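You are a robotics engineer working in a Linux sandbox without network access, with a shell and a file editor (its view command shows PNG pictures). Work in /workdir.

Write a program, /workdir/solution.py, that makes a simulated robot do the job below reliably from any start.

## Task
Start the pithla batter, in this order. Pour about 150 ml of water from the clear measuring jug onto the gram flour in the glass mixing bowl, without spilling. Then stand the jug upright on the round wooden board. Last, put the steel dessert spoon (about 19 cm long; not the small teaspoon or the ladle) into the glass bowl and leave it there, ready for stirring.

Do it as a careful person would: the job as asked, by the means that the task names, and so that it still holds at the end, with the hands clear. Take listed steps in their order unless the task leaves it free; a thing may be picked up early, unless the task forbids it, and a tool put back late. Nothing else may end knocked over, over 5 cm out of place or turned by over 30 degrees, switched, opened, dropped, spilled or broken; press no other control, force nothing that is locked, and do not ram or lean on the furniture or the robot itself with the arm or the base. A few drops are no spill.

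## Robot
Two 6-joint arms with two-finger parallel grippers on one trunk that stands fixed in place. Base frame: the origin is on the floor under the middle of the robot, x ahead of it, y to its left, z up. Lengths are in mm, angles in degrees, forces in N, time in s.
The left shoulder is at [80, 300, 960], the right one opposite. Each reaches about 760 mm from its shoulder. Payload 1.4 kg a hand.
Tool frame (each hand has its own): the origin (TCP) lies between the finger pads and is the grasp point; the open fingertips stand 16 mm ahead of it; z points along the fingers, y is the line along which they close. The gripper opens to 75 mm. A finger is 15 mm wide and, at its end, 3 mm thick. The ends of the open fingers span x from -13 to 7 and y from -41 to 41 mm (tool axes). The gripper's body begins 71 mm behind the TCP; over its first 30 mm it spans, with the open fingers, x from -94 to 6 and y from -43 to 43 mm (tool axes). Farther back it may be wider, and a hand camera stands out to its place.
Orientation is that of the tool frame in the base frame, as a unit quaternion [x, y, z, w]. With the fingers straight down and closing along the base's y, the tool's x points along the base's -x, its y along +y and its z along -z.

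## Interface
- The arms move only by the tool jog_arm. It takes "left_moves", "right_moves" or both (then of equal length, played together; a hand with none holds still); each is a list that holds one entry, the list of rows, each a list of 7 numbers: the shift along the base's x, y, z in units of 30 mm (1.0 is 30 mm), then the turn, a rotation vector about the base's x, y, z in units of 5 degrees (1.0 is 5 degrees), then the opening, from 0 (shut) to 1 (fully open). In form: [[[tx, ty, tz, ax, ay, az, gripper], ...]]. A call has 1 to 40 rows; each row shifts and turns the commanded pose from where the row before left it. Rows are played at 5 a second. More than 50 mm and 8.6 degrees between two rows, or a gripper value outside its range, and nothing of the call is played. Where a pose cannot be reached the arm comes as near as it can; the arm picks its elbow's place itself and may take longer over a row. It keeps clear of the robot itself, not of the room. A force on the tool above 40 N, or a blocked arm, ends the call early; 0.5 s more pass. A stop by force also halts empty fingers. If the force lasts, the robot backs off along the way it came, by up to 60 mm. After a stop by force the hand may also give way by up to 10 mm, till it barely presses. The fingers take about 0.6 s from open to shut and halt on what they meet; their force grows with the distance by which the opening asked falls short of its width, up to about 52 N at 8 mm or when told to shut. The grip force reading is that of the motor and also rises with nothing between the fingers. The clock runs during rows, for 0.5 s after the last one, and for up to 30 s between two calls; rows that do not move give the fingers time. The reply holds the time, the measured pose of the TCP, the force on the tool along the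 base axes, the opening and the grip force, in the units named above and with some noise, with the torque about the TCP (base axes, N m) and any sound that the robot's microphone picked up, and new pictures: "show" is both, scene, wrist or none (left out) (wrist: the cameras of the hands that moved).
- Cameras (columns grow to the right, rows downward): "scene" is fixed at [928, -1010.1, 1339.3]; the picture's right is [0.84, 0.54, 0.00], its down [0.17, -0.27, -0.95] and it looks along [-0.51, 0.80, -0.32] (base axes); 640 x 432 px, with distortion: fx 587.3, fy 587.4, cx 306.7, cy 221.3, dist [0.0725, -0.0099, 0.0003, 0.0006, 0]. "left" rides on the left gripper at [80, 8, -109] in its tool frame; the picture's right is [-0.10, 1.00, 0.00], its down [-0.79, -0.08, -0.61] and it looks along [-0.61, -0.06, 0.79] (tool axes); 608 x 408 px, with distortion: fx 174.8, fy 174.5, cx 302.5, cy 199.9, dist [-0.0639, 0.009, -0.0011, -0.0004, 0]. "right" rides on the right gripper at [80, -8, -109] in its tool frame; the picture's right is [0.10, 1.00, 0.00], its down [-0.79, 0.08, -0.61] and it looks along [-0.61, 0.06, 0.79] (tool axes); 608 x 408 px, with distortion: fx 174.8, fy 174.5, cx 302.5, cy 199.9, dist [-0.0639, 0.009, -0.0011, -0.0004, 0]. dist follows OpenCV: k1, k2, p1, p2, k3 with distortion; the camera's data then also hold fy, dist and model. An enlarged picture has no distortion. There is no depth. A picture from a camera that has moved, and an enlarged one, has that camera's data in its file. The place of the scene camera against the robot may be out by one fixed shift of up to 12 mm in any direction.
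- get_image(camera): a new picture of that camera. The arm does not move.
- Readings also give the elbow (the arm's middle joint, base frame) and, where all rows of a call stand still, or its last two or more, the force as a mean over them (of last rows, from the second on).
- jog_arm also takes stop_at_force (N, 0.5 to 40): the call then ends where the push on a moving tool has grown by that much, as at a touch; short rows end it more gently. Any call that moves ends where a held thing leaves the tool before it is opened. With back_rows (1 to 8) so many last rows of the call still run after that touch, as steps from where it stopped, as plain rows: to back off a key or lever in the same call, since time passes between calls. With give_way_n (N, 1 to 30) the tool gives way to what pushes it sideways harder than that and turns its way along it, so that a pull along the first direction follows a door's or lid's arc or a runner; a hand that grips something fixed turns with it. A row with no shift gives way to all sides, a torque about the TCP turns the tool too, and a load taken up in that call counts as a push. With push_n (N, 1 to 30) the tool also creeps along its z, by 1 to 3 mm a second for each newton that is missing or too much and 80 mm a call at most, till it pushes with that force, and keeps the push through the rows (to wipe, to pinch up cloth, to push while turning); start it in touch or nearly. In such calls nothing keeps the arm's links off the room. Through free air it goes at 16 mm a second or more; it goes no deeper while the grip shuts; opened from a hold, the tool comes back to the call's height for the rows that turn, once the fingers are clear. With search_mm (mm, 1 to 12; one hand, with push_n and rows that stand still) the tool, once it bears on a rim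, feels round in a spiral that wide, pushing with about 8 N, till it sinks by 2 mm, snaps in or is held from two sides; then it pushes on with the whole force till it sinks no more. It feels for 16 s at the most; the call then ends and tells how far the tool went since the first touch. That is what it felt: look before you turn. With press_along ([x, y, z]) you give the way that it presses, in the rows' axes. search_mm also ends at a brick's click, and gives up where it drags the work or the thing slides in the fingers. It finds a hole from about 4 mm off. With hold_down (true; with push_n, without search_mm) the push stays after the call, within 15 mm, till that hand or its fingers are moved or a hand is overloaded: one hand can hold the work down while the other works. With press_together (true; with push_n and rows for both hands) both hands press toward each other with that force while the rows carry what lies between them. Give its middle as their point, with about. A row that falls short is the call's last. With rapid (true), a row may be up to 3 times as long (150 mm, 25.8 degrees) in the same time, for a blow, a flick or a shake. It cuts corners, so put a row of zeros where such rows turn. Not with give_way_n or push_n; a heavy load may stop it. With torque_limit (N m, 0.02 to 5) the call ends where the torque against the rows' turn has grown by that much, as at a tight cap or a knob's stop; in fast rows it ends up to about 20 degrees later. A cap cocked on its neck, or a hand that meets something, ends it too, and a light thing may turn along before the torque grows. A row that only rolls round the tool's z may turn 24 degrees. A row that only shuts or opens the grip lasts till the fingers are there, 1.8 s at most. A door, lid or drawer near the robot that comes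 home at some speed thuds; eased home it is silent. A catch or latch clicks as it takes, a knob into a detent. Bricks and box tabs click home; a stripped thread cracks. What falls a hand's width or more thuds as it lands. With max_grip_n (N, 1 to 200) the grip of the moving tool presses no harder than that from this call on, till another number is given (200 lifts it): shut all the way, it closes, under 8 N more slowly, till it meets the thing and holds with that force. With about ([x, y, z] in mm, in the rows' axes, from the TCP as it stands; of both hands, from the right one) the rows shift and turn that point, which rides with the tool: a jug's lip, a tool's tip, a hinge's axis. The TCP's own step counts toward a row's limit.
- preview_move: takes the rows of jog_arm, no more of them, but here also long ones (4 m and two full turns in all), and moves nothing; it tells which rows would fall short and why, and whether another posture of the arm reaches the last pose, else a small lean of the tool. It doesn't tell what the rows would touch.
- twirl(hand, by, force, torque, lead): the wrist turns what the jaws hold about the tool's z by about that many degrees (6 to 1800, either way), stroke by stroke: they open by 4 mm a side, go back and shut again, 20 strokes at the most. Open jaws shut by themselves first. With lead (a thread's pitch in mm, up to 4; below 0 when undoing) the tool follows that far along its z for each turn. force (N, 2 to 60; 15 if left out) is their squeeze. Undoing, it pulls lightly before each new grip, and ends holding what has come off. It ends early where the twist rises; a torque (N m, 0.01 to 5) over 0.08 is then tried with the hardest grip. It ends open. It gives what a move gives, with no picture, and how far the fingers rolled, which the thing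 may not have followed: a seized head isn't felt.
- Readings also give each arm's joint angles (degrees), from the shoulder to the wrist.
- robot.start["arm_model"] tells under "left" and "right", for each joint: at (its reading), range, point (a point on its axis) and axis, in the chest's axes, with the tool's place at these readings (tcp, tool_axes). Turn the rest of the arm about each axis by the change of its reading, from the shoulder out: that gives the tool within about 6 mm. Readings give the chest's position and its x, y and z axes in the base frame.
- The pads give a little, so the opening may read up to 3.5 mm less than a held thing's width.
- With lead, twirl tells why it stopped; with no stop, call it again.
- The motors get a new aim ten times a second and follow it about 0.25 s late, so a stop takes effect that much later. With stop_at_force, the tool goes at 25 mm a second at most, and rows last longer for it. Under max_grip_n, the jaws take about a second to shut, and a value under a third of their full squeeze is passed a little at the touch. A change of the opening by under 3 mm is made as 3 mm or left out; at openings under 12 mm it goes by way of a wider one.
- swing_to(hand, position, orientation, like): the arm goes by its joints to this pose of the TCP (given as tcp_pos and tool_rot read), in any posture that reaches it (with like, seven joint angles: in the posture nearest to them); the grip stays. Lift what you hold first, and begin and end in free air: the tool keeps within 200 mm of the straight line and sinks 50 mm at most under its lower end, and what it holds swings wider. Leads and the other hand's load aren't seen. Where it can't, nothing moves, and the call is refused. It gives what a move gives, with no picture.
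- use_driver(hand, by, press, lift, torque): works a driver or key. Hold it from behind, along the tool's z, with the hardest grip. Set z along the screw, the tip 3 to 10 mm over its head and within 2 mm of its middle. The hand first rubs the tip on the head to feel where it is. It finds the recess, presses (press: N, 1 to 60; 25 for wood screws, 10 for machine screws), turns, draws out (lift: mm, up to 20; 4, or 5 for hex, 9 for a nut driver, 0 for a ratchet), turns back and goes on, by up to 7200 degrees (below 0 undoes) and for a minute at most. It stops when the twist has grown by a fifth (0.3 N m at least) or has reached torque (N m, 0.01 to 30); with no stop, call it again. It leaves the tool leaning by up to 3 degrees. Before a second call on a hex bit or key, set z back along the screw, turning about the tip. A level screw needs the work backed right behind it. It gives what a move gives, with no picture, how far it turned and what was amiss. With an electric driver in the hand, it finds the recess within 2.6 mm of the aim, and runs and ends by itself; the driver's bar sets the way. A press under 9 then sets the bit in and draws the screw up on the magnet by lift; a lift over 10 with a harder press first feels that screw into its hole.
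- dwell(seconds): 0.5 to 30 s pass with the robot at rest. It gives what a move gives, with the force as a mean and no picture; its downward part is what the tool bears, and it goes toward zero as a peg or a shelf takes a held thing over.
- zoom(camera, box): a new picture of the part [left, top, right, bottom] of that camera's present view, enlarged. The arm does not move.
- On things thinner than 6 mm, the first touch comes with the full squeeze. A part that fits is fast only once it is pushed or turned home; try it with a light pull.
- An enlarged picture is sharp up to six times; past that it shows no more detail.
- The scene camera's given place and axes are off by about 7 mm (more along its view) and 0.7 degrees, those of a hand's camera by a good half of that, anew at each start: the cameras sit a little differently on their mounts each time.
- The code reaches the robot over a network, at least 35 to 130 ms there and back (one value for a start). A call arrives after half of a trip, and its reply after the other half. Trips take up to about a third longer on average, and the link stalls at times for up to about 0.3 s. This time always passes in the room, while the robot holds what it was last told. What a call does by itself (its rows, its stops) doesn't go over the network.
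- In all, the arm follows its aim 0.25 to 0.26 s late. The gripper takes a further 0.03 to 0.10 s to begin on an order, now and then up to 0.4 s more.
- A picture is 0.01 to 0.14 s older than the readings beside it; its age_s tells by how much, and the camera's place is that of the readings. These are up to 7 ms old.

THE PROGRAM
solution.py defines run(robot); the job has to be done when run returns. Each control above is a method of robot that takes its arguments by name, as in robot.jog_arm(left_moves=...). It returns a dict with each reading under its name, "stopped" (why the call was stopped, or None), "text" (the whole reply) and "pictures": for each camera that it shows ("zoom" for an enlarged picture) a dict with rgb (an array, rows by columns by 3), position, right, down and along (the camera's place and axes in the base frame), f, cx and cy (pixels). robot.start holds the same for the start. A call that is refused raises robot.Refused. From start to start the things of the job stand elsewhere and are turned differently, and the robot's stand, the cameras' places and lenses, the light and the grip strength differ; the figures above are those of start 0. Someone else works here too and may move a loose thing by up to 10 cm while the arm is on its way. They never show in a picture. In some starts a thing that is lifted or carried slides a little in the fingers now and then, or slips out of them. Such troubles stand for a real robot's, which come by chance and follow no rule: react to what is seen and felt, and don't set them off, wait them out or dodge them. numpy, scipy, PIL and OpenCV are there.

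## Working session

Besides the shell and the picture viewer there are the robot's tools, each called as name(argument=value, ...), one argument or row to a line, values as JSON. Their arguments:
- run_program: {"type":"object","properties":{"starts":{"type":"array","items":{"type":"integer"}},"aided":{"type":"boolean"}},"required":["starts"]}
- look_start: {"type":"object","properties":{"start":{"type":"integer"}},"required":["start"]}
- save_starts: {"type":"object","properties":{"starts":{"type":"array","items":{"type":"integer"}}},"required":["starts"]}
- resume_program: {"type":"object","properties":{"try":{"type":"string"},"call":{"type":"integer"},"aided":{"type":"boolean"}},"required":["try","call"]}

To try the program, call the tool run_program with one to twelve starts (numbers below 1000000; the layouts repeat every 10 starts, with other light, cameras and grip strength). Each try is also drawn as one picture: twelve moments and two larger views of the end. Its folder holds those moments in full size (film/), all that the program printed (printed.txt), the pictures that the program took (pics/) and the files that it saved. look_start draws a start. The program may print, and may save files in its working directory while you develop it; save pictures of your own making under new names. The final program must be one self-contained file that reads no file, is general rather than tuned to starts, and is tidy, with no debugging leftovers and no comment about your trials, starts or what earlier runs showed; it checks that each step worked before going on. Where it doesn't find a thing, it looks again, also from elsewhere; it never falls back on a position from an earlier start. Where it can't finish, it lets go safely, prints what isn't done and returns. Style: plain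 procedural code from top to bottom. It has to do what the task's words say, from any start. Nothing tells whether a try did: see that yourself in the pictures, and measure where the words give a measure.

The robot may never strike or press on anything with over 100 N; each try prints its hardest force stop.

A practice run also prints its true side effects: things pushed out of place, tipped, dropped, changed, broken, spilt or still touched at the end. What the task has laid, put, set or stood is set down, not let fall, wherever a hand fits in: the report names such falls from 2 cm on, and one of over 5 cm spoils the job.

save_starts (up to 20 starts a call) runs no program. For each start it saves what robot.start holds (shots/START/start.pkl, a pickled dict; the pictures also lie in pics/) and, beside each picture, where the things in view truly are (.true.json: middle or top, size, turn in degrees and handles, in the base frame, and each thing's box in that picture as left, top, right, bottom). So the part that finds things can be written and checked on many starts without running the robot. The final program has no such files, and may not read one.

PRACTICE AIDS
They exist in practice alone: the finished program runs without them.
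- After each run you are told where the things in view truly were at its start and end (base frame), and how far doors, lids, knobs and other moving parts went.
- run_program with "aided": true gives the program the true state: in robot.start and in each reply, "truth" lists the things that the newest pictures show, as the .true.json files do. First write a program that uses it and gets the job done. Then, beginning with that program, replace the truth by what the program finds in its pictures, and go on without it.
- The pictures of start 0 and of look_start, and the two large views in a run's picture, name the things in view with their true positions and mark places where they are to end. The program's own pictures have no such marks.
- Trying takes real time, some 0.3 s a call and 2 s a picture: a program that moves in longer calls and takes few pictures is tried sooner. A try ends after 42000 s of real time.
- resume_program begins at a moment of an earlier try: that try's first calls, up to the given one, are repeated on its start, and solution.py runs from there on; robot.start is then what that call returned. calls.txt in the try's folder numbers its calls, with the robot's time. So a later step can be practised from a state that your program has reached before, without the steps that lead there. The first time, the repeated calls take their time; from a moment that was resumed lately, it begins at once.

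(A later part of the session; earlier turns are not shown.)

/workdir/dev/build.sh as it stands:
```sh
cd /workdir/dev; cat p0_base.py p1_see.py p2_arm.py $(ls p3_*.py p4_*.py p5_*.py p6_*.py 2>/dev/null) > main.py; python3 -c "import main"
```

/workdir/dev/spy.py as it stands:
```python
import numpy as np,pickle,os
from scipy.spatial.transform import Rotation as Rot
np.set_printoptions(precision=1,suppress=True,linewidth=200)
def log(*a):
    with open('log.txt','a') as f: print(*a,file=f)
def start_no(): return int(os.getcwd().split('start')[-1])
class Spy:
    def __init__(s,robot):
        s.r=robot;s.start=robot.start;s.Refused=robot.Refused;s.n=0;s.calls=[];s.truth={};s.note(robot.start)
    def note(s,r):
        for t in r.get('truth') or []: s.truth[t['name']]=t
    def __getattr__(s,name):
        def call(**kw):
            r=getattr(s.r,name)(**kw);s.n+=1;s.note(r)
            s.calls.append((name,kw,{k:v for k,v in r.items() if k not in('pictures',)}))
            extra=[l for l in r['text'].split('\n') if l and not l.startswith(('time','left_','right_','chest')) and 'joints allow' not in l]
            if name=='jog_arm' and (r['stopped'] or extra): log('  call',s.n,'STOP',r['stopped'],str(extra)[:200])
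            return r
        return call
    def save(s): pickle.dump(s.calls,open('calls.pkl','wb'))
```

```bash
cd /workdir; cat dev/p5_spoon.py dev/p6_run.py; cat dev/wrap.py
```

```text
# The spoon. It is pinched across its handle, with the fingertips on the counter.

def hand_points():
    """Points on the edges of the part-open fingers, the gripper's body and the camera, in the hand's frame."""
    depth = np.linspace(0, 87, 10)
    edges = [np.stack([x, side * (19 + 0.25 * depth), 16 - depth], 1) for side in (-1, 1) for x in (7 + 0 * depth, -8 - 0.9 * depth)]
    body = [[x, y, z] for x in (6, -44, -94) for y in (-43, 0, 43) for z in (-71, -101)]
    camera = [[x, y, z] for x in (62, 98) for y in (-26, 26) for z in (-91, -127)]
    return np.concatenate(edges + [body, camera])


def clearance(poses, bowl):
    """How far the hand at each pose keeps from the bowl, and its body and camera from the counter."""
    points = place_of(poses)[..., None, :] + hand_points() @ np.swapaxes(poses[..., :3, :3], -1, -2)
    out, height = flat_distance(points, bowl), points[..., 2] - COUNTER
    wall = zip((45, 58, 64, 68, 72, 75, 78, 80, 86, 92), (5, 20, 30, 40, 50, 60, 70, 80, 80, 80))
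    from_wall = np.min([np.hypot(out - radius, height - level) for radius, level in wall], 0)
    return np.minimum(from_wall.min(-1), height[..., 40:].min(-1) - 10)


def spoon_grasps():
    return np.array([shift([along, 0, 16 * np.sin(np.radians(pitch)) + 8 * abs(np.cos(np.radians(pitch)))]) @ about("x", lean) @ pointing(way, pitch)
                     for along in (-88, -68) for way in (0, 180) for pitch in range(55, 116, 10) for lean in (0, -12, 12)])


def spoon_rests(bowl):
    """Poses of the spoon with its scoop on the flour and its handle on the rim."""
    return shift([bowl[0], bowl[1], COUNTER + 17]) @ about("z", np.arange(0, 360, 15.0)) @ shift([18, 0, 0]) @ about("y", 30)


def laying_cost(arm, poses, bowl, above):
    room = np.minimum(room_at(arm, poses), room_at(arm, shift(above * UP) @ poses))
    gap = clearance(poses, bowl)
    return strain(room) + (np.maximum(20 - gap, 0) / 8) ** 2 + 20 * (gap < 5)


def plan_spoon(arms, spoon, bowl):
    grasps = spoon_grasps()
    leaning = 4 * np.abs(grasps[:, 2, 1])
    costs = np.array([laying_cost(arm, spoon @ grasps, bowl, 45) + laying_cost(arm, spoon_rests(bowl) @ grasps[:, None], bowl, 75).min(1) + leaning
                      for arm in arms])
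    which, grasp = np.unravel_index(costs.argmin(), costs.shape)
    return which, grasps[grasp]


def see_spoon(arm, expected, freedom):
    wide = look(arm)
    expected = hand_pose(arm) @ np.linalg.inv(arm["grasp"]) if expected is None else expected
    view = enlarge(arm, wide, around(expected @ shift([-63, 0, 0]), 110, 15))
    return fit_outline(view, spoon_outline, expected, freedom, (8, 6, 4, 3, 2, 1.5, 1, 0.7))


def pick_spoon(arm, spoon, grasp):
    arm["opening"] = 0.5
    swing(arm, raised(arm, spoon @ grasp, 135))
    for height in (45, 12):
        spoon, match = see_spoon(arm, spoon, (12, 12, 3, 0.3, 0.3, 4))
        if match < 0.5:
            raise RuntimeError("the spoon was not where it was expected")
        move(arm, shift((height + 10) * UP) @ spoon @ grasp, 12)
        settle(arm, shift(height * UP) @ spoon @ grasp, 3, 1.5)
    if not touch_down(arm, 30, 9):
        raise RuntimeError("the fingers did not find the counter")
    play(arm, [shift(6 * UP) @ read_pose(arm)])
    if not 2 < grip(arm, 0.0) < 15:
        raise RuntimeError("the fingers did not close on the spoon's handle")
    arm.update(held="spoon", grasp=grasp, stand=spoon)
    move(arm, shift(45 * UP) @ spoon @ grasp, 8)
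    move(arm, raised(arm, spoon @ grasp, 160), 15)


def lay_spoon(arm, watcher, things):
    """Lays the spoon in the bowl, and gives the pose in which it was let go."""
    for _ in range(3):
        rests = spoon_rests(things["bowl"])
        rest = rests[laying_cost(arm, rests @ arm["grasp"], things["bowl"], 75).argmin()]
        swing(arm, raised(arm, rest @ arm["grasp"], 125), 20, 5)
        spoon, match = see_spoon(arm, None, (5, 3, 3, 2, 6, 2))
        if match > 0.5:
            arm["grasp"] = np.linalg.inv(spoon) @ hand_pose(arm)
        if not has_moved(watcher, things, "bowl"):
            break
    move(arm, shift(80 * UP) @ rest @ arm["grasp"], 12)
    settle(arm, shift(75 * UP) @ rest @ arm["grasp"], 5, 2)
    move(arm, shift(28 * UP) @ rest @ arm["grasp"], 8)
    settle(arm, shift(22 * UP) @ rest @ arm["grasp"], 4, 2)
    touch_down(arm, 36, 6)
    spoon, arm["held"] = hand_pose(arm) @ np.linalg.inv(arm["grasp"]), None
    grip(arm, 0.35)
    move(arm, shift(75 * UP) @ hand_pose(arm), 8)
    return spoon


def handle_spoon(arms):
    """Gives whether the spoon is seen in the bowl afterwards."""
    spoon = find(arms[::-1], "spoon")
    things = {"bowl": place_of(find(arms[::-1], "bowl"))}
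    which, grasp = plan_spoon(arms, spoon, things["bowl"])
    arm, watcher = arms[which], arms[1 - which]
    pick_spoon(arm, spoon, grasp)
    spoon = lay_spoon(arm, watcher, things)
    go_home(arm)
    see_spoon(arm, spoon, (10, 10, 10, 8, 6, 8))
    return True


# The job.

def let_go(arm):
    """Puts what the hand holds down where it last stood or was to stand, and takes the hand home."""
    if arm["held"]:
        swing(arm, raised(arm, arm["stand"] @ arm["grasp"], CARRY), 14, 3.5)
        move(arm, shift(30 * UP) @ arm["stand"] @ arm["grasp"], 10, 2.5)
        touch_down(arm, 70, 15)
        arm["held"] = None
    grip(arm, 0.45)
    go_home(arm)


def keep_trying(arms, step, tries):
    """Repeats a step until it gives that it is done. After a mishap the hands let go, and the step looks at everything anew."""
    for _ in range(tries):
        try:
            for arm in arms:
                if np.linalg.norm(difference(hand_pose(arm), home(arm))[0]) > 60:
                    let_go(arm)
            if step():
                return True
        except (RuntimeError, arms[0]["robot"].Refused) as mishap:
            print(f"Trying again, because {mishap}.")
    return False


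def run(robot):
    arms = [new_arm(robot, "right"), new_arm(robot, "left")]
    water = {"poured": 0.0, "bias": 0.0}
    if not keep_trying(arms, lambda: handle_jug(arms, water), 10):
        print(f"Not done: {water['poured']:.0f} ml are poured; the jug was not seen on the board, and the spoon is not in the bowl.")
    elif not keep_trying(arms, lambda: handle_spoon(arms), 5):
        print("Not done: the spoon was not seen in the bowl.")
    else:
        print(f"Done: {water['poured']:.0f} ml are poured, the jug stands on the board and the spoon is in the bowl.")
    keep_trying(arms, lambda: True, 3)
"""development wrapper: logs selected functions of main against the truth"""
import sys,importlib.util,os,shutil,traceback
import numpy as np
from spy import *
def go(robot,entry=None):
    shutil.copy('/workdir/dev/main.py','main_used.py')
    import main as M
    R=Spy(robot);last={}
    NAMES={'jug':'measuring jug','bowl':'glass mixing bowl','board':'round rolling board','spoon':'spoon'}
    def now(): return '%3d %5.1f'%(R.n,next((c[2]['time'] for c in R.calls[::-1] if 'time' in c[2]),0))
    def tp(name):
        t=R.truth.get(NAMES[name])
        if not t: return None
        p=M.shift([*t['centre'][:2],850])@M.about('z',t['yaw'])
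        return p@M.shift([{'jug':-13.5,'spoon':63}.get(name,0),0,0])
    def vs(name,p):
        t=tp(name);s='(%.0f,%.0f,%.0f)%.0f'%(*p[:3,3],M.azimuth(p[:3,0]))
        return s if t is None else s+' d(%.0f,%.0f)%.0f'%(*(p-t)[:2,3],(M.azimuth(p[:3,0])-M.azimuth(t[:3,0])+180)%360-180 if name in('jug','spoon') else 0)
    def hook(name,after=None,before=None):
        f=getattr(M,name)
        def g(*a,**k):
            if before: before(*a,**k)
            r=f(*a,**k)
            if after: after(r,*a,**k)
            return r
        setattr(M,name,g)
    sc=[]
    for n in ('board_in','bowl_in','jug_in','spoon_in'): hook(n,lambda r,*a:sc.append('%.2f'%r[1]))
    hook('turned_jug',lambda r,v,p,t:len(t)>50 and sc.append('lead%.2f'%r[1]))
    hook('spot',lambda r,arm,name,*a:log(now(),'spot',arm['side'][0],name,' '.join(sc),None if r is None else vs(name,r)),lambda *a:sc.clear())
    hook('follow_jug',lambda r,*a:last.update(m=r[1]))
    def jugseen(r,arm,exp,lean):
        t=R.truth.get(NAMES['jug'])
        if exp is not None: log(now(),'see_jug %.2f'%last['m'],vs('jug',r[0]))
    hook('see_jug',jugseen)
    def held(r,arm):
        t=R.truth.get(NAMES['jug']);G=arm['grasp'];j=r[0]
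        log(now(),'held %.2f tilt %.1f'%(last['m'],M.tilt_of(j)),'(%s)'%t['tilt'] if t else '','G r%.0f a%.0f z%.0f'%(np.hypot(*G[:2,3]),M.azimuth(G[:3,3]),G[2,3]),'az%.0f p%.0f'%(M.azimuth(G[:3,2]),-np.degrees(np.arcsin(G[2,2]))),'tip',M.carry_points(j,M.SPOUT).round(),('dc %s'%(M.carry_points(j,[13.5,0,72])-t['centre']).round()) if t else '')
    hook('held_jug',held)
    hook('water_in',lambda r,*a:log('   WATER %.0f'%r))
    hook('tip_jug',lambda r,arm,w,th,f,l:log(now(),'TIPPED first %.1f last %.1f reached %.1f'%(f,l,r)))
    hook('pick_jug',None,lambda arm,j,g:log(now(),'PICK',arm['side'],'az %.0f'%M.azimuth((j@g)[:3,2]),'room %.0f'%M.room_at(arm,j@g)))
    hook('set_jug_down',None,lambda arm,s:log(now(),'SET',arm['side'],s[:3,3].round(),'%.0f'%M.azimuth(s[:3,0])))
    hook('grip',lambda r,arm,o:o==0 and log(now(),'grip %.1f'%r))
    hook('touch_down',lambda r,arm,*a:log(now(),'touch',r,'from %.0f to %.0f'%(last['z'],M.hand_pose(arm)[2,3]),'thing z %.0f'%(M.hand_pose(arm)@np.linalg.inv(arm['grasp']))[2,3] if arm['held'] else '',M.reading(arm,'ft_force')),lambda arm,*a:last.update(z=M.hand_pose(arm)[2,3]))
    hook('see_spoon',lambda r,arm,e,f:log(now(),'see_spoon %.2f'%r[1],vs('spoon',r[0]),'slope %.0f'%np.degrees(np.arcsin(-r[0][2,0]))))
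    hook('pick_spoon',None,lambda arm,s,g:log(now(),'PICK spoon',arm['side'],g[:3,3].round(),g[:3,2].round(2).tolist(),'room %.0f'%M.room_at(arm,s@g)))
    def settled(r,arm,pose,*a):
        o,w=M.difference(M.hand_pose(arm),pose)
        if np.linalg.norm(o)>8 or np.linalg.norm(w)>2.5: log('   unsettled',o,w)
    hook('settle',settled)
    M.print=lambda *a:(log(now(),'PRINT',*a),print(*a))
    seen={}
    note=R.note
    def note2(r):
        note(r)
        for n in ('bowl','board','spoon','jug'):
            t=R.truth.get(NAMES[n])
            if t:
                if n in seen and np.linalg.norm(np.subtract(seen[n],t['centre']))>8 and not any(isinstance(a,dict) and a['held']==n for a in last.get('arms',[])) and abs(t['centre'][2]-seen[n][2])<3: log(now(),'MOVED',n,seen[n],t['centre'])
                seen[n]=t['centre']
    R.note=note2
    hook('new_arm',lambda r,*a:last.setdefault('arms',[]).append(r))
    try: (entry or M.run)(R)
    finally: R.save()
```

```bash
cd /workdir; sh dev/build.sh; cat dev/spy.py; cat dev/last.sh; cat dev/t_plan2.py; ls runs | tail -5
```

```text
import numpy as np,pickle,os
from scipy.spatial.transform import Rotation as Rot
np.set_printoptions(precision=1,suppress=True,linewidth=200)
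def log(*a):
    with open('log.txt','a') as f: print(*a,file=f)
def start_no(): return int(os.getcwd().split('start')[-1])
class Spy:
    def __init__(s,robot):
        s.r=robot;s.start=robot.start;s.Refused=robot.Refused;s.n=0;s.calls=[];s.truth={};s.note(robot.start)
    def note(s,r):
        for t in r.get('truth') or []: s.truth[t['name']]=t
    def __getattr__(s,name):
        def call(**kw):
            r=getattr(s.r,name)(**kw);s.n+=1;s.note(r)
            s.calls.append((name,kw,{k:v for k,v in r.items() if k not in('pictures',)}))
            extra=[l for l in r['text'].split('\n') if l and not l.startswith(('time','left_','right_','chest')) and 'joints allow' not in l]
            if name=='jog_arm' and (r['stopped'] or extra): log('  call',s.n,'STOP',r['stopped'],str(extra)[:200])
            return r
        return call
    def save(s): pickle.dump(s.calls,open('calls.pkl','wb'))
ls -d /workdir/runs/* | sort | tail -${1:-1}
from t_plan import *
for k,l in LAY.items():
    t=time.time();sp=shift([*l[4],850])@about('z',l[5])@shift([63,0,0]);b=np.array([*l[2],850.])
    w,g=plan_spoon(arms,sp,b);a=arms[w];rs=spoon_rests(b);c=laying_cost(a,rs@g,b,75);P=rs[c.argmin()]@g
    print(k,a['side'],g[:3,3],g[:3,2].round(2).tolist(),'pick room %.0f gap %.0f'%(room_at(a,sp@g),clearance(sp@g,b)),'lay az',15*c.argmin(),'room %.0f %.0f gap %.0f'%(room_at(a,P),room_at(a,shift(75*UP)@P),clearance(P,b)),'raised',(raised(a,sp@g,160)-sp@g)[0,3],room_at(a,raised(a,sp@g,160)).round(),(raised(a,P,125)-P)[0,3],room_at(a,raised(a,P,125)).round(),'%.1fs'%(time.time()-t))
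009_start128
009_start21
009_start28
010_start38
010_start48
```

run_program(
  starts=[0,2,3],
  aided=true,
)

```text
start 0: the program ran to its end; ended at 227 s after 182 calls; force stops 0; side effects: none; picture: runs/011_start0/film.png
truly, at the start (base frame, mm): measuring jug middle [533.0, -189.0, 922.0], turned 88.0 degrees; glass mixing bowl middle [466.0, 46.0, 890.0], turned 10.0 degrees; round rolling board middle [512.0, -496.0, 861.0], turned 132.0 degrees; spoon middle [522.0, 350.0, 859.0], turned 158.0 degrees; teaspoon middle [728.0, 208.0, 857.0], turned 88.0 degrees; spice box lid middle [745.0, 403.0, 857.0], turned -90.0 degrees; big burner knob middle [656.0, -440.0, 906.0], turned to 0.0 degrees (shut 0.0, open 170.0); kitchen scale tare button middle [682.0, 594.0, 869.0], slid to -0.0 (shut 0.0, open 2.0); chopped onion bowl middle [800.0, 193.0, 868.0], turned -90.0 degrees; pot cupboard drawer middle [670.0, -140.0, 726.0], slid to 0.0 (shut 0.0, open 575.0); top brown cabinet drawer middle [671.0, 600.0, 728.0], slid to 0.0 (shut 0.0, open 575.0); chopped green chilli bowl middle [795.0, 98.0, 868.0], turned -90.0 degrees
truly, at the end (base frame, mm): measuring jug middle [503.0, -494.0, 944.0], turned -130.0 degrees; glass mixing bowl middle [466.0, 46.0, 890.0], turned 10.0 degrees; round rolling board middle [512.0, -496.0, 861.0], turned 132.0 degrees; spoon middle [451.0, 16.0, 907.0], turned 74.0 degrees
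truly, parts that move: big burner knob turns from 0 (shut) to 170 (open) degrees: 0 at the start, 0 to 0 on the way, 0 at the end; kitchen scale tare button slides from 0 (shut) to 2 (open) mm: -0 at the start, -0 to -0 on the way, -0 at the end; pot cupboard drawer slides from 0 (shut) to 575 (open) mm: 0 at the start, 0 to 0 on the way, 0 at the end; top brown cabinet drawer slides from 0 (shut) to 575 (open) mm: 0 at the start, 0 to 0 on the way, 0 at the end; second brown cabinet drawer slides from 0 (shut) to 575 (open) mm: 0 at the start, 0 to 0 on the way, 0 at the end
Done: 149 ml are poured, the jug stands on the board and the spoon is in the bowl.

start 2: the program ran to its end; ended at 278 s after 223 calls; force stops 0; side effects: none; picture: runs/011_start2/film.png
truly, at the start (base frame, mm): measuring jug middle [488.0, -65.0, 922.0], turned 32.0 degrees; glass mixing bowl middle [494.0, 151.0, 890.0], turned 94.0 degrees; round rolling board middle [522.0, -372.0, 861.0], turned 122.0 degrees; spoon middle [494.0, 457.0, 859.0], turned -129.0 degrees; big burner knob middle [656.0, -440.0, 906.0], turned to 0.0 degrees (shut 0.0, open 170.0); pot cupboard drawer middle [670.0, -140.0, 726.0], slid to 0.0 (shut 0.0, open 575.0); teaspoon middle [685.0, 315.0, 857.0], turned 88.0 degrees; ladle middle [657.0, 100.0, 894.0], turned -86.0 degrees; spice box lid middle [702.0, 510.0, 857.0], turned -90.0 degrees
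truly, at the end (base frame, mm): measuring jug middle [506.0, -368.0, 944.0], turned -118.0 degrees; glass mixing bowl middle [494.0, 151.0, 890.0], turned 94.0 degrees; round rolling board middle [522.0, -372.0, 861.0], turned 122.0 degrees; spoon middle [524.0, 137.0, 907.0], turned 150.0 degrees
truly, parts that move: big burner knob turns from 0 (shut) to 170 (open) degrees: 0 at the start, 0 to 0 on the way, 0 at the end; pot cupboard drawer slides from 0 (shut) to 575 (open) mm: 0 at the start, 0 to 0 on the way, 0 at the end; small burner knob turns from 0 (shut) to 170 (open) degrees: 0 at the start, 0 to 0 on the way, 0 at the end; kitchen scale tare button slides from 0 (shut) to 2 (open) mm: -0 at the start, -0 to -0 on the way, -0 at the end; top brown cabinet drawer slides from 0 (shut) to 575 (open) mm: 0 at the start, 0 to 0 on the way, 0 at the end; second brown cabinet drawer slides from 0 (shut) to 575 (open) mm: 0 at the start, 0 to 0 on the way, 0 at the end
Done: 173 ml are poured, the jug stands on the board and the spoon is in the bowl.

start 3: the program ran to its end; ended at 321 s after 268 calls; force stops 0; side effects: none; picture: runs/011_start3/film.png
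truly, at the start (base frame, mm): measuring jug middle [458.0, 25.0, 922.0], turned 14.0 degrees; glass mixing bowl middle [481.0, 271.0, 890.0], turned 1.0 degrees; round rolling board middle [484.0, -246.0, 861.0], turned 82.0 degrees; spoon middle [476.0, 510.0, 859.0], turned 130.0 degrees; big burner knob middle [656.0, -390.0, 906.0], turned to 0.0 degrees (shut 0.0, open 170.0); teaspoon middle [677.0, 365.0, 857.0], turned 88.0 degrees; ladle middle [649.0, 150.0, 894.0], turned -86.0 degrees; chopped green chilli bowl middle [744.0, 255.0, 868.0], turned -90.0 degrees; chopped onion bowl middle [749.0, 350.0, 868.0], turned -90.0 degrees; pot cupboard drawer middle [670.0, -90.0, 726.0], slid to 0.0 (shut 0.0, open 575.0)
truly, at the end (base frame, mm): measuring jug middle [478.0, -242.0, 944.0], turned 170.0 degrees; glass mixing bowl middle [481.0, 271.0, 890.0], turned 1.0 degrees; round rolling board middle [484.0, -246.0, 861.0], turned 82.0 degrees; spoon middle [518.0, 272.0, 908.0], turned -176.0 degrees
truly, parts that move: big burner knob turns from 0 (shut) to 170 (open) degrees: 0 at the start, 0 to 0 on the way, 0 at the end; pot cupboard drawer slides from 0 (shut) to 575 (open) mm: 0 at the start, 0 to 0 on the way, 0 at the end; kitchen scale tare button slides from 0 (shut) to 2 (open) mm: -0 at the start, -0 to -0 on the way, -0 at the end; top brown cabinet drawer slides from 0 (shut) to 575 (open) mm: 0 at the start, 0 to 0 on the way, 0 at the end; second brown cabinet drawer slides from 0 (shut) to 575 (open) mm: 0 at the start, 0 to 0 on the way, 0 at the end
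Trying again, because the jug was not where it was expected.
Done: 172 ml are poured, the jug stands on the board and the spoon is in the bowl.
```

```bash
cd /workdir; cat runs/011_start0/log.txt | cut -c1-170
```

```text
  call 2 STOP None ['right hand out of reach, approached as far as the arm can: row 7 (row 7: joint 4 at its end (1 is at the shoulder); short by 4.0 mm and 0.0 degrees)'
  call 5 STOP None ['left hand out of reach, approached as far as the arm can: row 8 (row 8: joint 4 at its end (1 is at the shoulder); short by 8.0 mm and 0.0 degrees)']
  8  12.0 spot r board 0.99 0.99 (517,-486,851)0 d(5,10)0
 10  14.4 spot l bowl 0.67 0.76 (457,51,852)0 d(-9,5)0
 12  16.9 spot r jug 0.63 0.74 lead2.29 (538,-195,853)88 d(5,8)0
 12  16.9 PICK right az 80 room 29
 15  23.6 see_jug 0.49 (523,-198,853)88 d(-10,5)0
 19  27.9 see_jug 0.52 (522,-194,853)88 d(-10,8)0
 22  32.8 grip 5.7
 25  35.4 held 0.42 tilt 5.0 (7) G r52 a82 z127 az-10 p43 tip [ 504. -269. 1015.] dc [-10.   7.   8.]
 32  48.9 spot l board 0.58 0.56 0.52 0.56 0.55 0.65 None
 34  50.5 spot l bowl 0.73 0.77 (456,52,855)0 d(-10,6)0
 34  50.5 SET right [ 493. -272.  850.] -36
 37  53.9 held 0.51 tilt 3.4 (3) G r55 a85 z128 az-7 p42 tip [ 433. -230. 1022.] dc [8. 0. 4.]
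 47  62.5 touch True from 997 to 982 thing z 855 [4.4 4.6 2.4]
 53  69.9 spot r board 1.00 0.99 (518,-488,850)0 d(6,8)0
 55  72.0 spot l bowl 0.72 0.78 (456,51,855)0 d(-10,5)0
 57  74.8 spot r jug 0.77 0.81 lead1.69 (489,-268,854)-28 d(5,10)2
 59  78.5 spot r bowl 0.76 0.79 (470,51,853)0 d(4,5)0
 59  78.5 PICK right az 25 room 44
 62  81.8 see_jug 0.65 (487,-266,855)-30 d(4,11)0
 65  84.4 see_jug 0.75 (486,-264,854)-31 d(3,13)-1
 68  89.4 grip 5.4
 71  91.9 held 0.65 tilt 3.8 (5) G r53 a-40 z128 az54 p41 tip [ 418. -231. 1013.] dc [ 3. 11.  6.]
 75  97.2 held 0.64 tilt 0.7 (2) G r53 a-39 z128 az54 p41 tip [ 429. -232. 1092.] dc [ 2. 10.  6.]
   WATER 333
 77  98.6 spot l bowl 0.72 0.78 (456,51,855)0 d(-10,5)0
 83 109.1 held 0.52 tilt 55.0 (55) G r52 a-38 z127 az55 p42 tip [ 477.   43. 1006.] dc [-2. 12.  0.]
 86 111.6 spot l bowl 0.71 0.78 (457,51,855)0 d(-9,5)0
 93 118.7 held 0.56 tilt 61.3 (62) G r52 a-37 z127 az55 p42 tip [478.  42. 983.] dc [-2.  9.  0.]
 96 121.5 held 0.53 tilt 63.0 (63) G r52 a-38 z127 az55 p42 tip [477.  45. 976.] dc [-2. 10. -1.]
 99 123.4 held 0.55 tilt 63.4 (64) G r51 a-37 z127 az55 p42 tip [477.  41. 977.] dc [-2.  8. -1.]
102 128.3 held 0.52 tilt 63.6 (64) G r52 a-37 z127 az55 p42 tip [477.  42. 976.] dc [-2.  8. -0.]
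104 136.4 TIPPED first 53.8 last 63.4 reached 63.6
107 139.0 held 0.60 tilt 3.1 (3) G r53 a-39 z128 az54 p42 tip [ 432. -225. 1110.] dc [ 2. 10.  6.]
   WATER 184
111 147.9 spot l board 0.97 0.97 (507,-492,849)0 d(-5,4)0
113 149.0 spot l bowl 0.69 0.75 (457,51,854)0 d(-9,5)0
113 149.0 SET right [ 518. -488.  872.] -132
116 152.2 held 0.63 tilt 0.6 (2) G r52 a-38 z128 az56 p41 tip [ 567. -436. 1039.] dc [11. -5.  4.]
127 161.0 touch True from 1021 to 1004 thing z 877 [6.3 0.1 3.5]
132 168.5 spot r board 0.93 0.88 (519,-487,850)0 d(7,9)0
134 170.1 spot l bowl 0.69 0.75 (457,51,855)0 d(-9,5)0
136 172.1 spot r jug 0.62 0.79 lead2.51 (519,-473,875)-132 d(7,10)-2
138 174.3 spot l spoon 0.88 0.94 (459,376,851)158 d(-4,3)-0
140 175.6 spot l bowl 0.71 0.76 (457,51,855)0 d(-9,5)0
140 175.6 PICK spoon left [-68.   0.  17.] [-0.09, -0.21, -0.97] room 26
143 179.9 see_spoon 0.95 (456,374,852)158 d(-7,1)0 slope 0
148 185.5 see_spoon 0.83 (455,370,852)157 d(-8,-3)-1 slope 0
156 192.5 touch True from 879 to 870  [7.7 0.3 5.4]
158 194.9 grip 6.2
163 205.0 see_spoon 0.72 (457,71,992)81 d(-4,-14)-1 slope 29
165 206.0 spot r bowl 0.76 0.79 (470,51,854)0 d(4,5)0
176 216.8 touch True from 937 to 922 thing z 873 [ 1.6 -0.4  1.6]
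182 226.3 see_spoon 0.53 (466,55,860)70 d(-2,-22)-4 slope 34
182 226.3 PRINT Done: 149 ml are poured, the jug stands on the board and the spoon is in the bowl.
```

View /workdir/runs/011_start0/film.png

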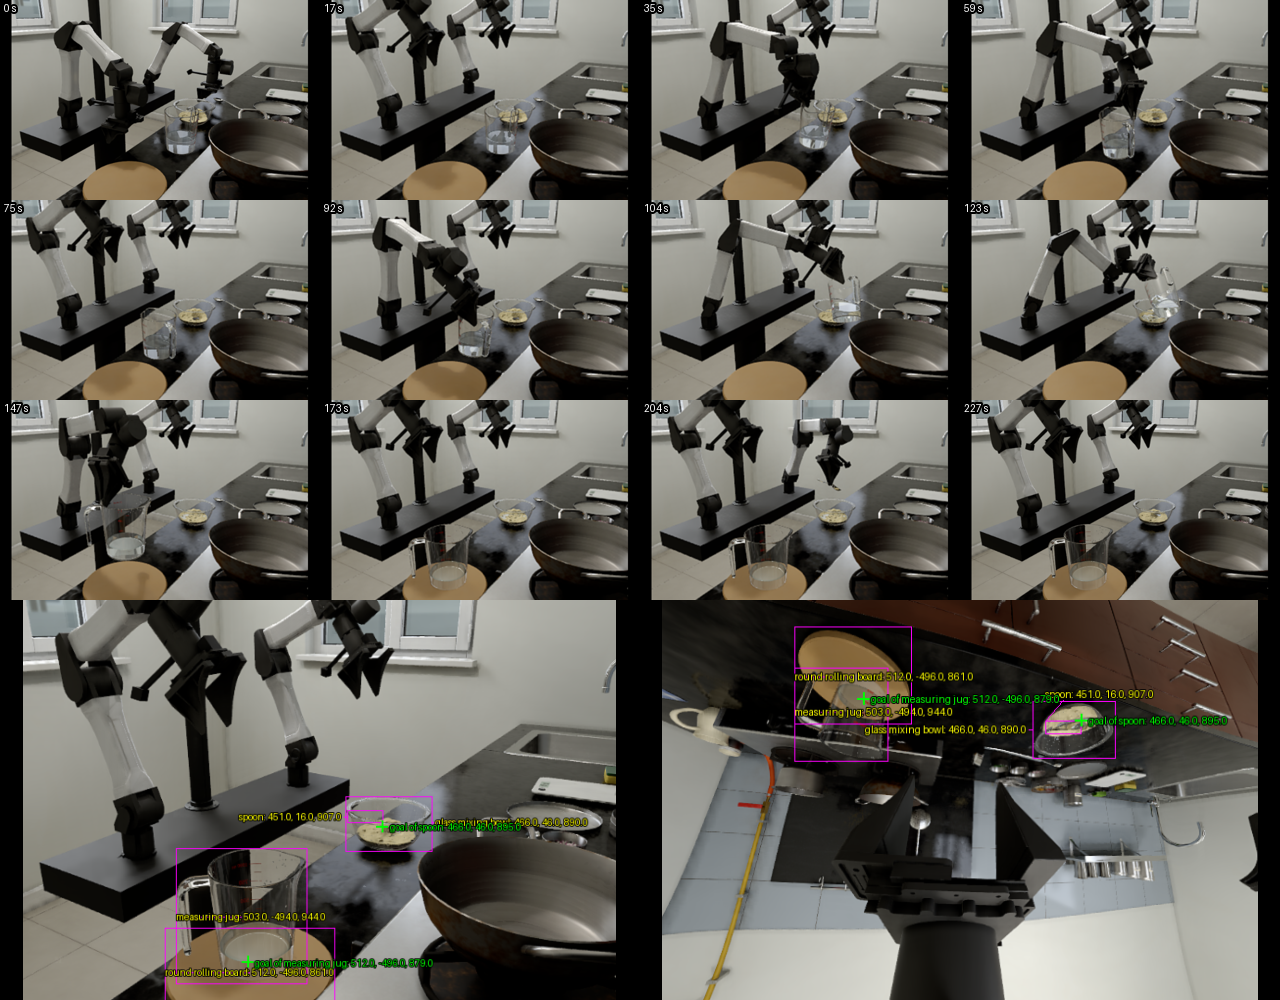

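```bash
cd /workdir; cat runs/011_start2/log.txt | grep -v "spot\|STOP" | cut -c1-150; echo; cat runs/011_start3/log.txt | grep -v "spot" | cut -c1-150
```

```text
 12  16.7 PICK right az 70 room 24
 15  22.7 see_jug 0.56 (474,-74,847)32 d(-2,-2)-0
 21  28.0 see_jug 0.68 (474,-75,847)32 d(-3,-3)-0
 26  34.8 grip 6.0
 29  37.4 held 0.62 tilt 2.1 (3) G r54 a-55 z128 az34 p41 tip [ 417. -128. 1010.] dc [-2. -4.  0.]
 37  51.0 SET right [508. -94. 850.] -60
 40  54.4 held 0.72 tilt 4.9 (5) G r54 a-54 z130 az39 p46 tip [ 475.  -31. 1003.] dc [ 9. -6. -1.]
 54  66.5 touch True from 999 to 980 thing z 851 [2.7 2.4 2.2]
 65  82.0 PICK right az -7 room 42
 68  85.7 see_jug 0.64 (506,-92,848)-59 d(8,-3)0
 73  90.1 see_jug 0.74 (507,-93,848)-59 d(9,-5)0
 76  95.0 grip 5.5
 79  97.6 held 0.66 tilt 4.6 (6) G r55 a-37 z129 az52 p41 tip [450. -41. 999.] dc [ 6. -3.  0.]
 84 103.8 held 0.66 tilt 1.4 (2) G r54 a-36 z129 az52 p41 tip [ 471.  -32. 1080.] dc [ 7. -4.  1.]
   WATER 366
 92 114.5 held 0.64 tilt 50.8 (52) G r57 a-43 z140 az55 p38 tip [520. 139. 999.] dc [20. -7. -6.]
103 125.9 held 0.54 tilt 61.0 (61) G r59 a-41 z139 az58 p39 tip [505. 141. 979.] dc [22. -3. -4.]
106 129.3 held 0.51 tilt 62.4 (62) G r60 a-57 z139 az43 p38 tip [489. 128. 968.] dc [27. -1. -6.]
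109 134.1 held 0.49 tilt 62.8 (62) G r60 a-41 z139 az58 p39 tip [500. 141. 964.] dc [23. -1. -6.]
111 140.7 TIPPED first 52.3 last 61.7 reached 62.8
114 143.3 held 0.44 tilt 12.9 (4) G r70 a-54 z146 az65 p29 tip [ 495.  -32. 1066.] dc [16. -2. -7.]
   WATER 239
122 154.3 held 0.46 tilt 58.0 (59) G r64 a-42 z151 az65 p34 tip [495. 131. 982.] dc [24. -8. -8.]
132 163.5 held 0.61 tilt 59.4 (60) G r56 a-40 z148 az59 p34 tip [482. 136. 984.] dc [19. -4. -3.]
135 168.4 held 0.62 tilt 63.7 (64) G r56 a-40 z148 az59 p33 tip [497. 135. 971.] dc [22. -3. -1.]
138 173.5 held 0.60 tilt 63.4 (64) G r56 a-40 z148 az59 p33 tip [498. 134. 971.] dc [22. -5. -2.]
140 180.3 TIPPED first 57.8 last 64.0 reached 63.7
143 182.9 held 0.64 tilt 2.1 (3) G r58 a-39 z149 az60 p34 tip [ 468.  -33. 1099.] dc [ 8. -4. -2.]
   WATER 193
149 191.8 SET right [ 526. -371.  872.] -120
152 195.3 held 0.50 tilt 4.8 (4) G r61 a-55 z155 az62 p31 tip [ 567. -327. 1026.] dc [ 15. -17.  -7.]
166 207.1 touch True from 1045 to 1020 thing z 867 [3.8 0.8 2.8]
179 223.7 PICK spoon left [-88.   0.  18.] [-0.42, 0.0, -0.91] room 32
182 229.9 see_spoon 0.63 (447,409,849)-129 d(-7,1)0 slope -0
186 233.8 see_spoon 0.75 (449,411,849)-129 d(-5,3)-0 slope -0
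196 243.1 touch True from 879 to 863  [ 0.5 -0.4  8.2]
198 245.5 grip 9.1
203 255.1 see_spoon 0.70 (469,170,987)151 d(12,-7)0 slope 27
217 268.5 touch True from 948 to 932 thing z 871 [2.  0.2 4. ]
223 277.7 see_spoon 0.54 (481,165,866)150 d(12,-3)0 slope 34
223 277.7 PRINT Done: 173 ml are poured, the jug stands on the board and the spoon is in the bowl.

  call 2 STOP None ['right hand out of reach, approached as far as the arm can: row 8 (row 8: joint 4 at its end (1 is at the shoulder); short by 23.0
  call 5 STOP None ['left hand out of reach, approached as far as the arm can: row 7 (row 7: joint 4 at its end (1 is at the shoulder); short by 5.0 m
 12  16.9 PICK right az 69 room 30
 15  23.4 see_jug 0.62 (445,28,856)14 d(-0,6)0
 19  26.9 see_jug 0.67 (443,26,857)13 d(-2,4)-1
 24  33.2 grip 5.2
 27  35.7 held 0.51 tilt 5.1 (5) G r52 a-40 z129 az47 p40 tip [ 374.   -8. 1016.] dc [-1.  2. 11.]
 37  49.8 SET right [484.  25. 850.] -60
 40  53.2 held 0.69 tilt 2.2 (3) G r53 a-41 z129 az49 p41 tip [ 445.   84. 1015.] dc [ 2.  4. 10.]
 49  60.6 touch True from 1002 to 989 thing z 861 [3.9 5.4 0.2]
 60  75.7 PICK left az -7 room 30
 63  80.4 see_jug 0.54 (490,26,849)-62 d(5,4)-1
 67  83.9 see_jug 0.73 (489,24,848)-62 d(3,2)-1
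 72  90.3 grip 5.6
 75  92.8 held 0.68 tilt 4.2 (5) G r55 a-37 z131 az52 p41 tip [ 439.   90. 1005.] dc [3. 4. 1.]
 79  98.0 held 0.65 tilt 1.8 (2) G r55 a-37 z131 az52 p41 tip [ 457.   81. 1081.] dc [5. 7. 0.]
   WATER 401
 87 108.3 held 0.64 tilt 51.0 (50) G r56 a-37 z131 az52 p41 tip [489. 264. 997.] dc [ 4.  4. -2.]
 97 117.3 held 0.64 tilt 59.5 (59) G r55 a-38 z130 az51 p41 tip [490. 266. 987.] dc [ 6.  3. -2.]
100 119.6 held 0.62 tilt 60.8 (60) G r56 a-37 z131 az52 p41 tip [487. 265. 982.] dc [ 5.  3. -3.]
103 124.5 held 0.61 tilt 60.8 (60) G r56 a-37 z131 az51 p41 tip [487. 266. 983.] dc [ 5.  3. -2.]
105 131.2 TIPPED first 50.8 last 60.1 reached 60.8
108 133.7 held 0.63 tilt 2.5 (2) G r55 a-38 z130 az52 p41 tip [ 466.   87. 1109.] dc [4. 5. 1.]
   WATER 280
116 144.1 held 0.65 tilt 56.6 (56) G r56 a-37 z130 az52 p41 tip [487. 265. 991.] dc [ 5.  3. -2.]
124 150.8 held 0.61 tilt 61.0 (60) G r56 a-38 z130 az52 p41 tip [488. 268. 980.] dc [ 5.  3. -3.]
127 153.3 held 0.61 tilt 62.6 (62) G r55 a-39 z130 az50 p41 tip [486. 264. 979.] dc [ 5.  2. -3.]
130 158.1 held 0.61 tilt 62.6 (62) G r55 a-39 z130 az50 p41 tip [486. 265. 978.] dc [ 5.  3. -3.]
132 164.8 TIPPED first 55.8 last 62.2 reached 62.6
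135 167.4 held 0.60 tilt 2.8 (2) G r56 a-38 z130 az52 p42 tip [ 465.   88. 1105.] dc [5. 5. 0.]
   WATER 229
143 176.0 SET left [484.  76. 850.] -132
146 180.0 held 0.66 tilt 0.6 (2) G r55 a-40 z131 az50 p41 tip [ 528.  129. 1021.] dc [ 7. -1. -0.]
161 192.0 touch True from 997 to 980 thing z 850 [3.1 0.  5.8]
171 204.6 PICK right az 11 room 32
174 211.7 see_jug 0.41 (489,79,856)-134 d(5,7)-1
179 216.0 see_jug 0.49 (487,78,857)-132 d(3,6)1
182 220.8 grip 4.9
185 223.4 held 0.39 tilt 3.3 (5) G r51 a56 z128 az144 p42 tip [ 523.  114. 1004.] dc [4. 3. 9.]
192 235.1 SET right [ 487. -246.  872.] 168
195 238.7 PRINT Trying again, because the jug was not where it was expected.
210 252.7 touch True from 1029 to 1005 thing z 879 [5.6 4.  4.8]
223 267.3 PICK spoon left [-68.   0.  17.] [0.09, -0.21, -0.97] room 32
226 272.7 see_spoon 0.71 (440,562,850)129 d(4,4)-1 slope -0
231 278.3 see_spoon 0.91 (441,561,847)129 d(6,2)-1 slope -0
238 284.8 touch True from 875 to 870  [3.2 1.1 6.4]
240 287.3 grip 6.6
245 296.9 see_spoon 0.70 (443,275,988)178 d(16,3)-3 slope 34
262 312.0 touch True from 940 to 922 thing z 869 [ 5.8 -1.8  5.1]
268 321.0 see_spoon 0.57 (462,275,865)-178 d(7,7)-2 slope 37
268 321.0 PRINT Done: 172 ml are poured, the jug stands on the board and the spoon is in the bowl.
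```

run_program(
  starts=[1,4,5,6,8,9],
  aided=true,
)

```text
start 1: the program ran to its end; ended at 486 s after 412 calls; force stops 0; side effects: none; picture: runs/012_start1/film.png
truly, at the start (base frame, mm): measuring jug middle [582.0, -15.0, 922.0], turned -76.0 degrees; glass mixing bowl middle [570.0, 201.0, 890.0], turned -8.0 degrees; round rolling board middle [602.0, -325.0, 861.0], turned -130.0 degrees; spoon middle [586.0, 401.0, 859.0], turned -46.0 degrees; teaspoon middle [775.0, 315.0, 857.0], turned 88.0 degrees; big burner knob middle [756.0, -440.0, 906.0], turned to 0.0 degrees (shut 0.0, open 170.0); pot cupboard drawer middle [770.0, -140.0, 726.0], slid to 0.0 (shut 0.0, open 575.0); ladle middle [747.0, 100.0, 894.0], turned -86.0 degrees; spice box lid middle [792.0, 510.0, 857.0], turned -90.0 degrees
truly, at the end (base frame, mm): measuring jug middle [585.0, -324.0, 944.0], turned 179.0 degrees; glass mixing bowl middle [570.0, 201.0, 890.0], turned -8.0 degrees; round rolling board middle [602.0, -325.0, 861.0], turned -130.0 degrees; spoon middle [601.0, 324.0, 859.0], turned -43.0 degrees
truly, parts that move: big burner knob turns from 0 (shut) to 170 (open) degrees: 0 at the start, 0 to 0 on the way, 0 at the end; pot cupboard drawer slides from 0 (shut) to 575 (open) mm: 0 at the start, 0 to 0 on the way, 0 at the end; top brown cabinet drawer slides from 0 (shut) to 575 (open) mm: 0 at the start, 0 to 0 on the way, 0 at the end; kitchen scale tare button slides from 0 (shut) to 2 (open) mm: -0 at the start, -0 to -0 on the way, -0 at the end; second brown cabinet drawer slides from 0 (shut) to 575 (open) mm: 0 at the start, 0 to 0 on the way, 0 at the end
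Trying again, because the spoon was not where it was expected.
Trying again, because the spoon was not found.
Trying again, because the spoon was not found.
Trying again, because the spoon was not found.
Trying again, because the spoon was not found.
Not done: the spoon was not seen in the bowl.

start 4: the program ran to its end; ended at 333 s after 260 calls; force stops 0; side effects: none; picture: runs/012_start4/film.png
truly, at the start (base frame, mm): measuring jug middle [436.0, -158.0, 922.0], turned -175.0 degrees; glass mixing bowl middle [455.0, 92.0, 890.0], turned 152.0 degrees; round rolling board middle [461.0, -502.0, 861.0], turned -175.0 degrees; spoon middle [407.0, 274.0, 859.0], turned -1.0 degrees; big burner knob middle [606.0, -440.0, 906.0], turned to 0.0 degrees (shut 0.0, open 170.0); teaspoon middle [678.0, 185.0, 857.0], turned 88.0 degrees; spice box lid middle [695.0, 380.0, 857.0], turned -90.0 degrees; pot cupboard drawer middle [620.0, -140.0, 726.0], slid to 0.0 (shut 0.0, open 575.0); ladle middle [650.0, -30.0, 894.0], turned -86.0 degrees; kitchen scale tare button middle [632.0, 571.0, 869.0], slid to -0.0 (shut 0.0, open 2.0); chopped onion bowl middle [750.0, 170.0, 868.0], turned -90.0 degrees; top brown cabinet drawer middle [621.0, 600.0, 728.0], slid to 0.0 (shut 0.0, open 575.0); chopped green chilli bowl middle [745.0, 75.0, 868.0], turned -90.0 degrees; big burner pan support middle [795.0, -440.0, 964.0], turned -90.0 degrees; steel kadai pan middle [795.0, -440.0, 1036.0], turned -65.0 degrees
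truly, at the end (base frame, mm): measuring jug middle [446.0, -508.0, 944.0], turned -142.0 degrees; glass mixing bowl middle [455.0, 92.0, 890.0], turned 152.0 degrees; round rolling board middle [461.0, -502.0, 861.0], turned -175.0 degrees; spoon middle [483.0, 118.0, 908.0], turned -122.0 degrees; big burner knob middle [606.0, -440.0, 906.0], turned to 0.0 degrees (shut 0.0, open 170.0)
truly, parts that move: big burner knob turns from 0 (shut) to 170 (open) degrees: 0 at the start, 0 to 0 on the way, 0 at the end; pot cupboard drawer slides from 0 (shut) to 575 (open) mm: 0 at the start, 0 to 0 on the way, 0 at the end; kitchen scale tare button slides from 0 (shut) to 2 (open) mm: -0 at the start, -0 to -0 on the way, -0 at the end; top brown cabinet drawer slides from 0 (shut) to 575 (open) mm: 0 at the start, 0 to 0 on the way, 0 at the end; small burner knob turns from 0 (shut) to 170 (open) degrees: 0 at the start, 0 to 0 on the way, 0 at the end
Trying again, because the jug was not where it was expected.
Done: 162 ml are poured, the jug stands on the board and the spoon is in the bowl.

start 5: the program ran to its end; ended at 560 s after 470 calls; force stops 0; side effects: none; picture: runs/012_start5/film.png
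truly, at the start (base frame, mm): measuring jug middle [485.0, 5.0, 922.0], turned -15.0 degrees; glass mixing bowl middle [453.0, 234.0, 890.0], turned 97.0 degrees; round rolling board middle [503.0, -381.0, 861.0], turned -49.0 degrees; spoon middle [479.0, 517.0, 859.0], turned 81.0 degrees; teaspoon middle [678.0, 353.0, 857.0], turned 88.0 degrees; big burner knob middle [606.0, -440.0, 906.0], turned to 0.0 degrees (shut 0.0, open 170.0); top brown cabinet drawer middle [621.0, 600.0, 728.0], slid to 0.0 (shut 0.0, open 575.0); spice box lid middle [695.0, 548.0, 857.0], turned -90.0 degrees; chopped onion bowl middle [750.0, 338.0, 868.0], turned -90.0 degrees; pot cupboard drawer middle [620.0, -140.0, 726.0], slid to 0.0 (shut 0.0, open 575.0); chopped green chilli bowl middle [745.0, 243.0, 868.0], turned -90.0 degrees; kitchen scale tare button middle [632.0, 739.0, 869.0], slid to -0.0 (shut 0.0, open 2.0); second brown cabinet drawer middle [621.0, 600.0, 584.0], slid to 0.0 (shut 0.0, open 575.0); ladle middle [650.0, 138.0, 894.0], turned -86.0 degrees
truly, at the end (base frame, mm): measuring jug middle [502.0, -375.0, 944.0], turned 159.0 degrees; glass mixing bowl middle [453.0, 234.0, 890.0], turned 97.0 degrees; round rolling board middle [503.0, -381.0, 861.0], turned -49.0 degrees; spoon middle [481.0, 516.0, 859.0], turned 107.0 degrees; big burner knob middle [606.0, -440.0, 906.0], turned to 0.0 degrees (shut 0.0, open 170.0)
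truly, parts that move: big burner knob turns from 0 (shut) to 170 (open) degrees: 0 at the start, 0 to 0 on the way, 0 at the end; top brown cabinet drawer slides from 0 (shut) to 575 (open) mm: 0 at the start, 0 to 0 on the way, 0 at the end; pot cupboard drawer slides from 0 (shut) to 575 (open) mm: 0 at the start, 0 to 0 on the way, 0 at the end; kitchen scale tare button slides from 0 (shut) to 2 (open) mm: -0 at the start, -0 to -0 on the way, -0 at the end; second brown cabinet drawer slides from 0 (shut) to 575 (open) mm: 0 at the start, 0 to 0 on the way, 0 at the end; small burner knob turns from 0 (shut) to 170 (open) degrees: 0 at the start, 0 to 0 on the way, 0 at the end
Trying again, because the fingers did not close on the spoon's handle.
Trying again, because the spoon was not found.
Trying again, because the spoon was not found.
Trying again, because the spoon was not found.
Trying again, because the spoon was not found.
Not done: the spoon was not seen in the bowl.

start 6: the program ran to its end; ended at 508 s after 432 calls; force stops 0; side effects: dessert spoon was dropped, not set down; spoon was let fall 8 cm into its place; picture: runs/012_start6/film.png
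truly, at the start (base frame, mm): measuring jug middle [601.0, -129.0, 922.0], turned -158.0 degrees; glass mixing bowl middle [570.0, 99.0, 890.0], turned -21.0 degrees; round rolling board middle [599.0, -405.0, 861.0], turned 146.0 degrees; spoon middle [606.0, 358.0, 859.0], turned -26.0 degrees; big burner knob middle [756.0, -340.0, 906.0], turned to 0.0 degrees (shut 0.0, open 170.0); teaspoon middle [828.0, 234.0, 857.0], turned 88.0 degrees
truly, at the end (base frame, mm): measuring jug middle [595.0, -396.0, 944.0], turned -132.0 degrees; glass mixing bowl middle [570.0, 99.0, 890.0], turned -21.0 degrees; round rolling board middle [599.0, -405.0, 861.0], turned 146.0 degrees; spoon middle [581.0, 135.0, 908.0], turned -118.0 degrees
truly, parts that move: big burner knob turns from 0 (shut) to 170 (open) degrees: 0 at the start, 0 to 0 on the way, 0 at the end; pot cupboard drawer slides from 0 (shut) to 575 (open) mm: 0 at the start, 0 to 0 on the way, 0 at the end; small burner knob turns from 0 (shut) to 170 (open) degrees: 0 at the start, 0 to 0 on the way, 0 at the end; kitchen scale tare button slides from 0 (shut) to 2 (open) mm: -0 at the start, -0 to -0 on the way, -0 at the end; top brown cabinet drawer slides from 0 (shut) to 575 (open) mm: 0 at the start, 0 to 0 on the way, 0 at the end
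Trying again, because the jug was not where it was expected.
Trying again, because the spoon slipped out of the fingers.
Trying again, because the spoon was not found.
Trying again, because the spoon was not found.
Trying again, because the spoon was not found.
Trying again, because the spoon was not found.
Not done: the spoon was not seen in the bowl.

start 8: the program ran to its end; ended at 219 s after 171 calls; force stops 0; side effects: none; picture: runs/012_start8/film.png
truly, at the start (base frame, mm): measuring jug middle [524.0, -254.0, 922.0], turned -8.0 degrees; glass mixing bowl middle [493.0, -66.0, 890.0], turned 4.0 degrees; round rolling board middle [550.0, -539.0, 861.0], turned -22.0 degrees; spoon middle [490.0, 102.0, 859.0], turned 24.0 degrees; kitchen scale tare button middle [682.0, 477.0, 869.0], slid to -0.0 (shut 0.0, open 2.0); spice box lid middle [745.0, 286.0, 857.0], turned -90.0 degrees; teaspoon middle [728.0, 91.0, 857.0], turned 88.0 degrees; big burner knob middle [656.0, -490.0, 906.0], turned to 0.0 degrees (shut 0.0, open 170.0); top brown cabinet drawer middle [671.0, 550.0, 728.0], slid to 0.0 (shut 0.0, open 575.0); pot cupboard drawer middle [670.0, -190.0, 726.0], slid to 0.0 (shut 0.0, open 575.0); ladle middle [700.0, -124.0, 894.0], turned -86.0 degrees; kitchen scale middle [765.0, 536.0, 859.0], turned -87.0 degrees
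truly, at the end (base frame, mm): measuring jug middle [551.0, -555.0, 944.0], turned -119.0 degrees; glass mixing bowl middle [493.0, -66.0, 890.0], turned 4.0 degrees; round rolling board middle [550.0, -539.0, 861.0], turned -22.0 degrees; spoon middle [490.0, -99.0, 907.0], turned 91.0 degrees
truly, parts that move: kitchen scale tare button slides from 0 (shut) to 2 (open) mm: -0 at the start, -0 to -0 on the way, -0 at the end; big burner knob turns from 0 (shut) to 170 (open) degrees: 0 at the start, 0 to 0 on the way, 0 at the end; top brown cabinet drawer slides from 0 (shut) to 575 (open) mm: 0 at the start, 0 to 0 on the way, 0 at the end; pot cupboard drawer slides from 0 (shut) to 575 (open) mm: 0 at the start, 0 to 0 on the way, 0 at the end; small burner knob turns from 0 (shut) to 170 (open) degrees: 0 at the start, 0 to 0 on the way, 0 at the end
Done: 188 ml are poured, the jug stands on the board and the spoon is in the bowl.

start 9: the program ran to its end; ended at 332 s after 262 calls; force stops 0; side effects: none; picture: runs/012_start9/film.png
truly, at the start (base frame, mm): measuring jug middle [444.0, -58.0, 922.0], turned 87.0 degrees; glass mixing bowl middle [456.0, 169.0, 890.0], turned -6.0 degrees; round rolling board middle [518.0, -317.0, 861.0], turned 119.0 degrees; spoon middle [447.0, 447.0, 859.0], turned -60.0 degrees; teaspoon middle [663.0, 315.0, 857.0], turned 88.0 degrees; big burner knob middle [656.0, -440.0, 906.0], turned to 0.0 degrees (shut 0.0, open 170.0); pot cupboard drawer middle [670.0, -140.0, 726.0], slid to 0.0 (shut 0.0, open 575.0); chopped onion bowl middle [735.0, 300.0, 868.0], turned -90.0 degrees; spice box lid middle [680.0, 510.0, 857.0], turned -90.0 degrees; ladle middle [635.0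, 100.0, 894.0], turned -86.0 degrees; chopped green chilli bowl middle [730.0, 205.0, 868.0], turned -90.0 degrees
truly, at the end (base frame, mm): measuring jug middle [529.0, -337.0, 944.0], turned -108.0 degrees; glass mixing bowl middle [456.0, 169.0, 890.0], turned -6.0 degrees; round rolling board middle [518.0, -317.0, 861.0], turned 119.0 degrees; spoon middle [472.0, 141.0, 907.0], turned 119.0 degrees
truly, parts that move: big burner knob turns from 0 (shut) to 170 (open) degrees: 0 at the start, 0 to 0 on the way, 0 at the end; pot cupboard drawer slides from 0 (shut) to 575 (open) mm: 0 at the start, 0 to 0 on the way, 0 at the end; kitchen scale tare button slides from 0 (shut) to 2 (open) mm: -0 at the start, -0 to -0 on the way, -0 at the end; top brown cabinet drawer slides from 0 (shut) to 575 (open) mm: 0 at the start, 0 to 0 on the way, 0 at the end; second brown cabinet drawer slides from 0 (shut) to 575 (open) mm: 0 at the start, 0 to 0 on the way, 0 at the end
Trying again, because the jug was not where it was expected.
Trying again, because the jug was not where it was expected.
Trying again, because the jug was not where it was expected.
Done: 149 ml are poured, the jug stands on the board and the spoon is in the bowl.
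```

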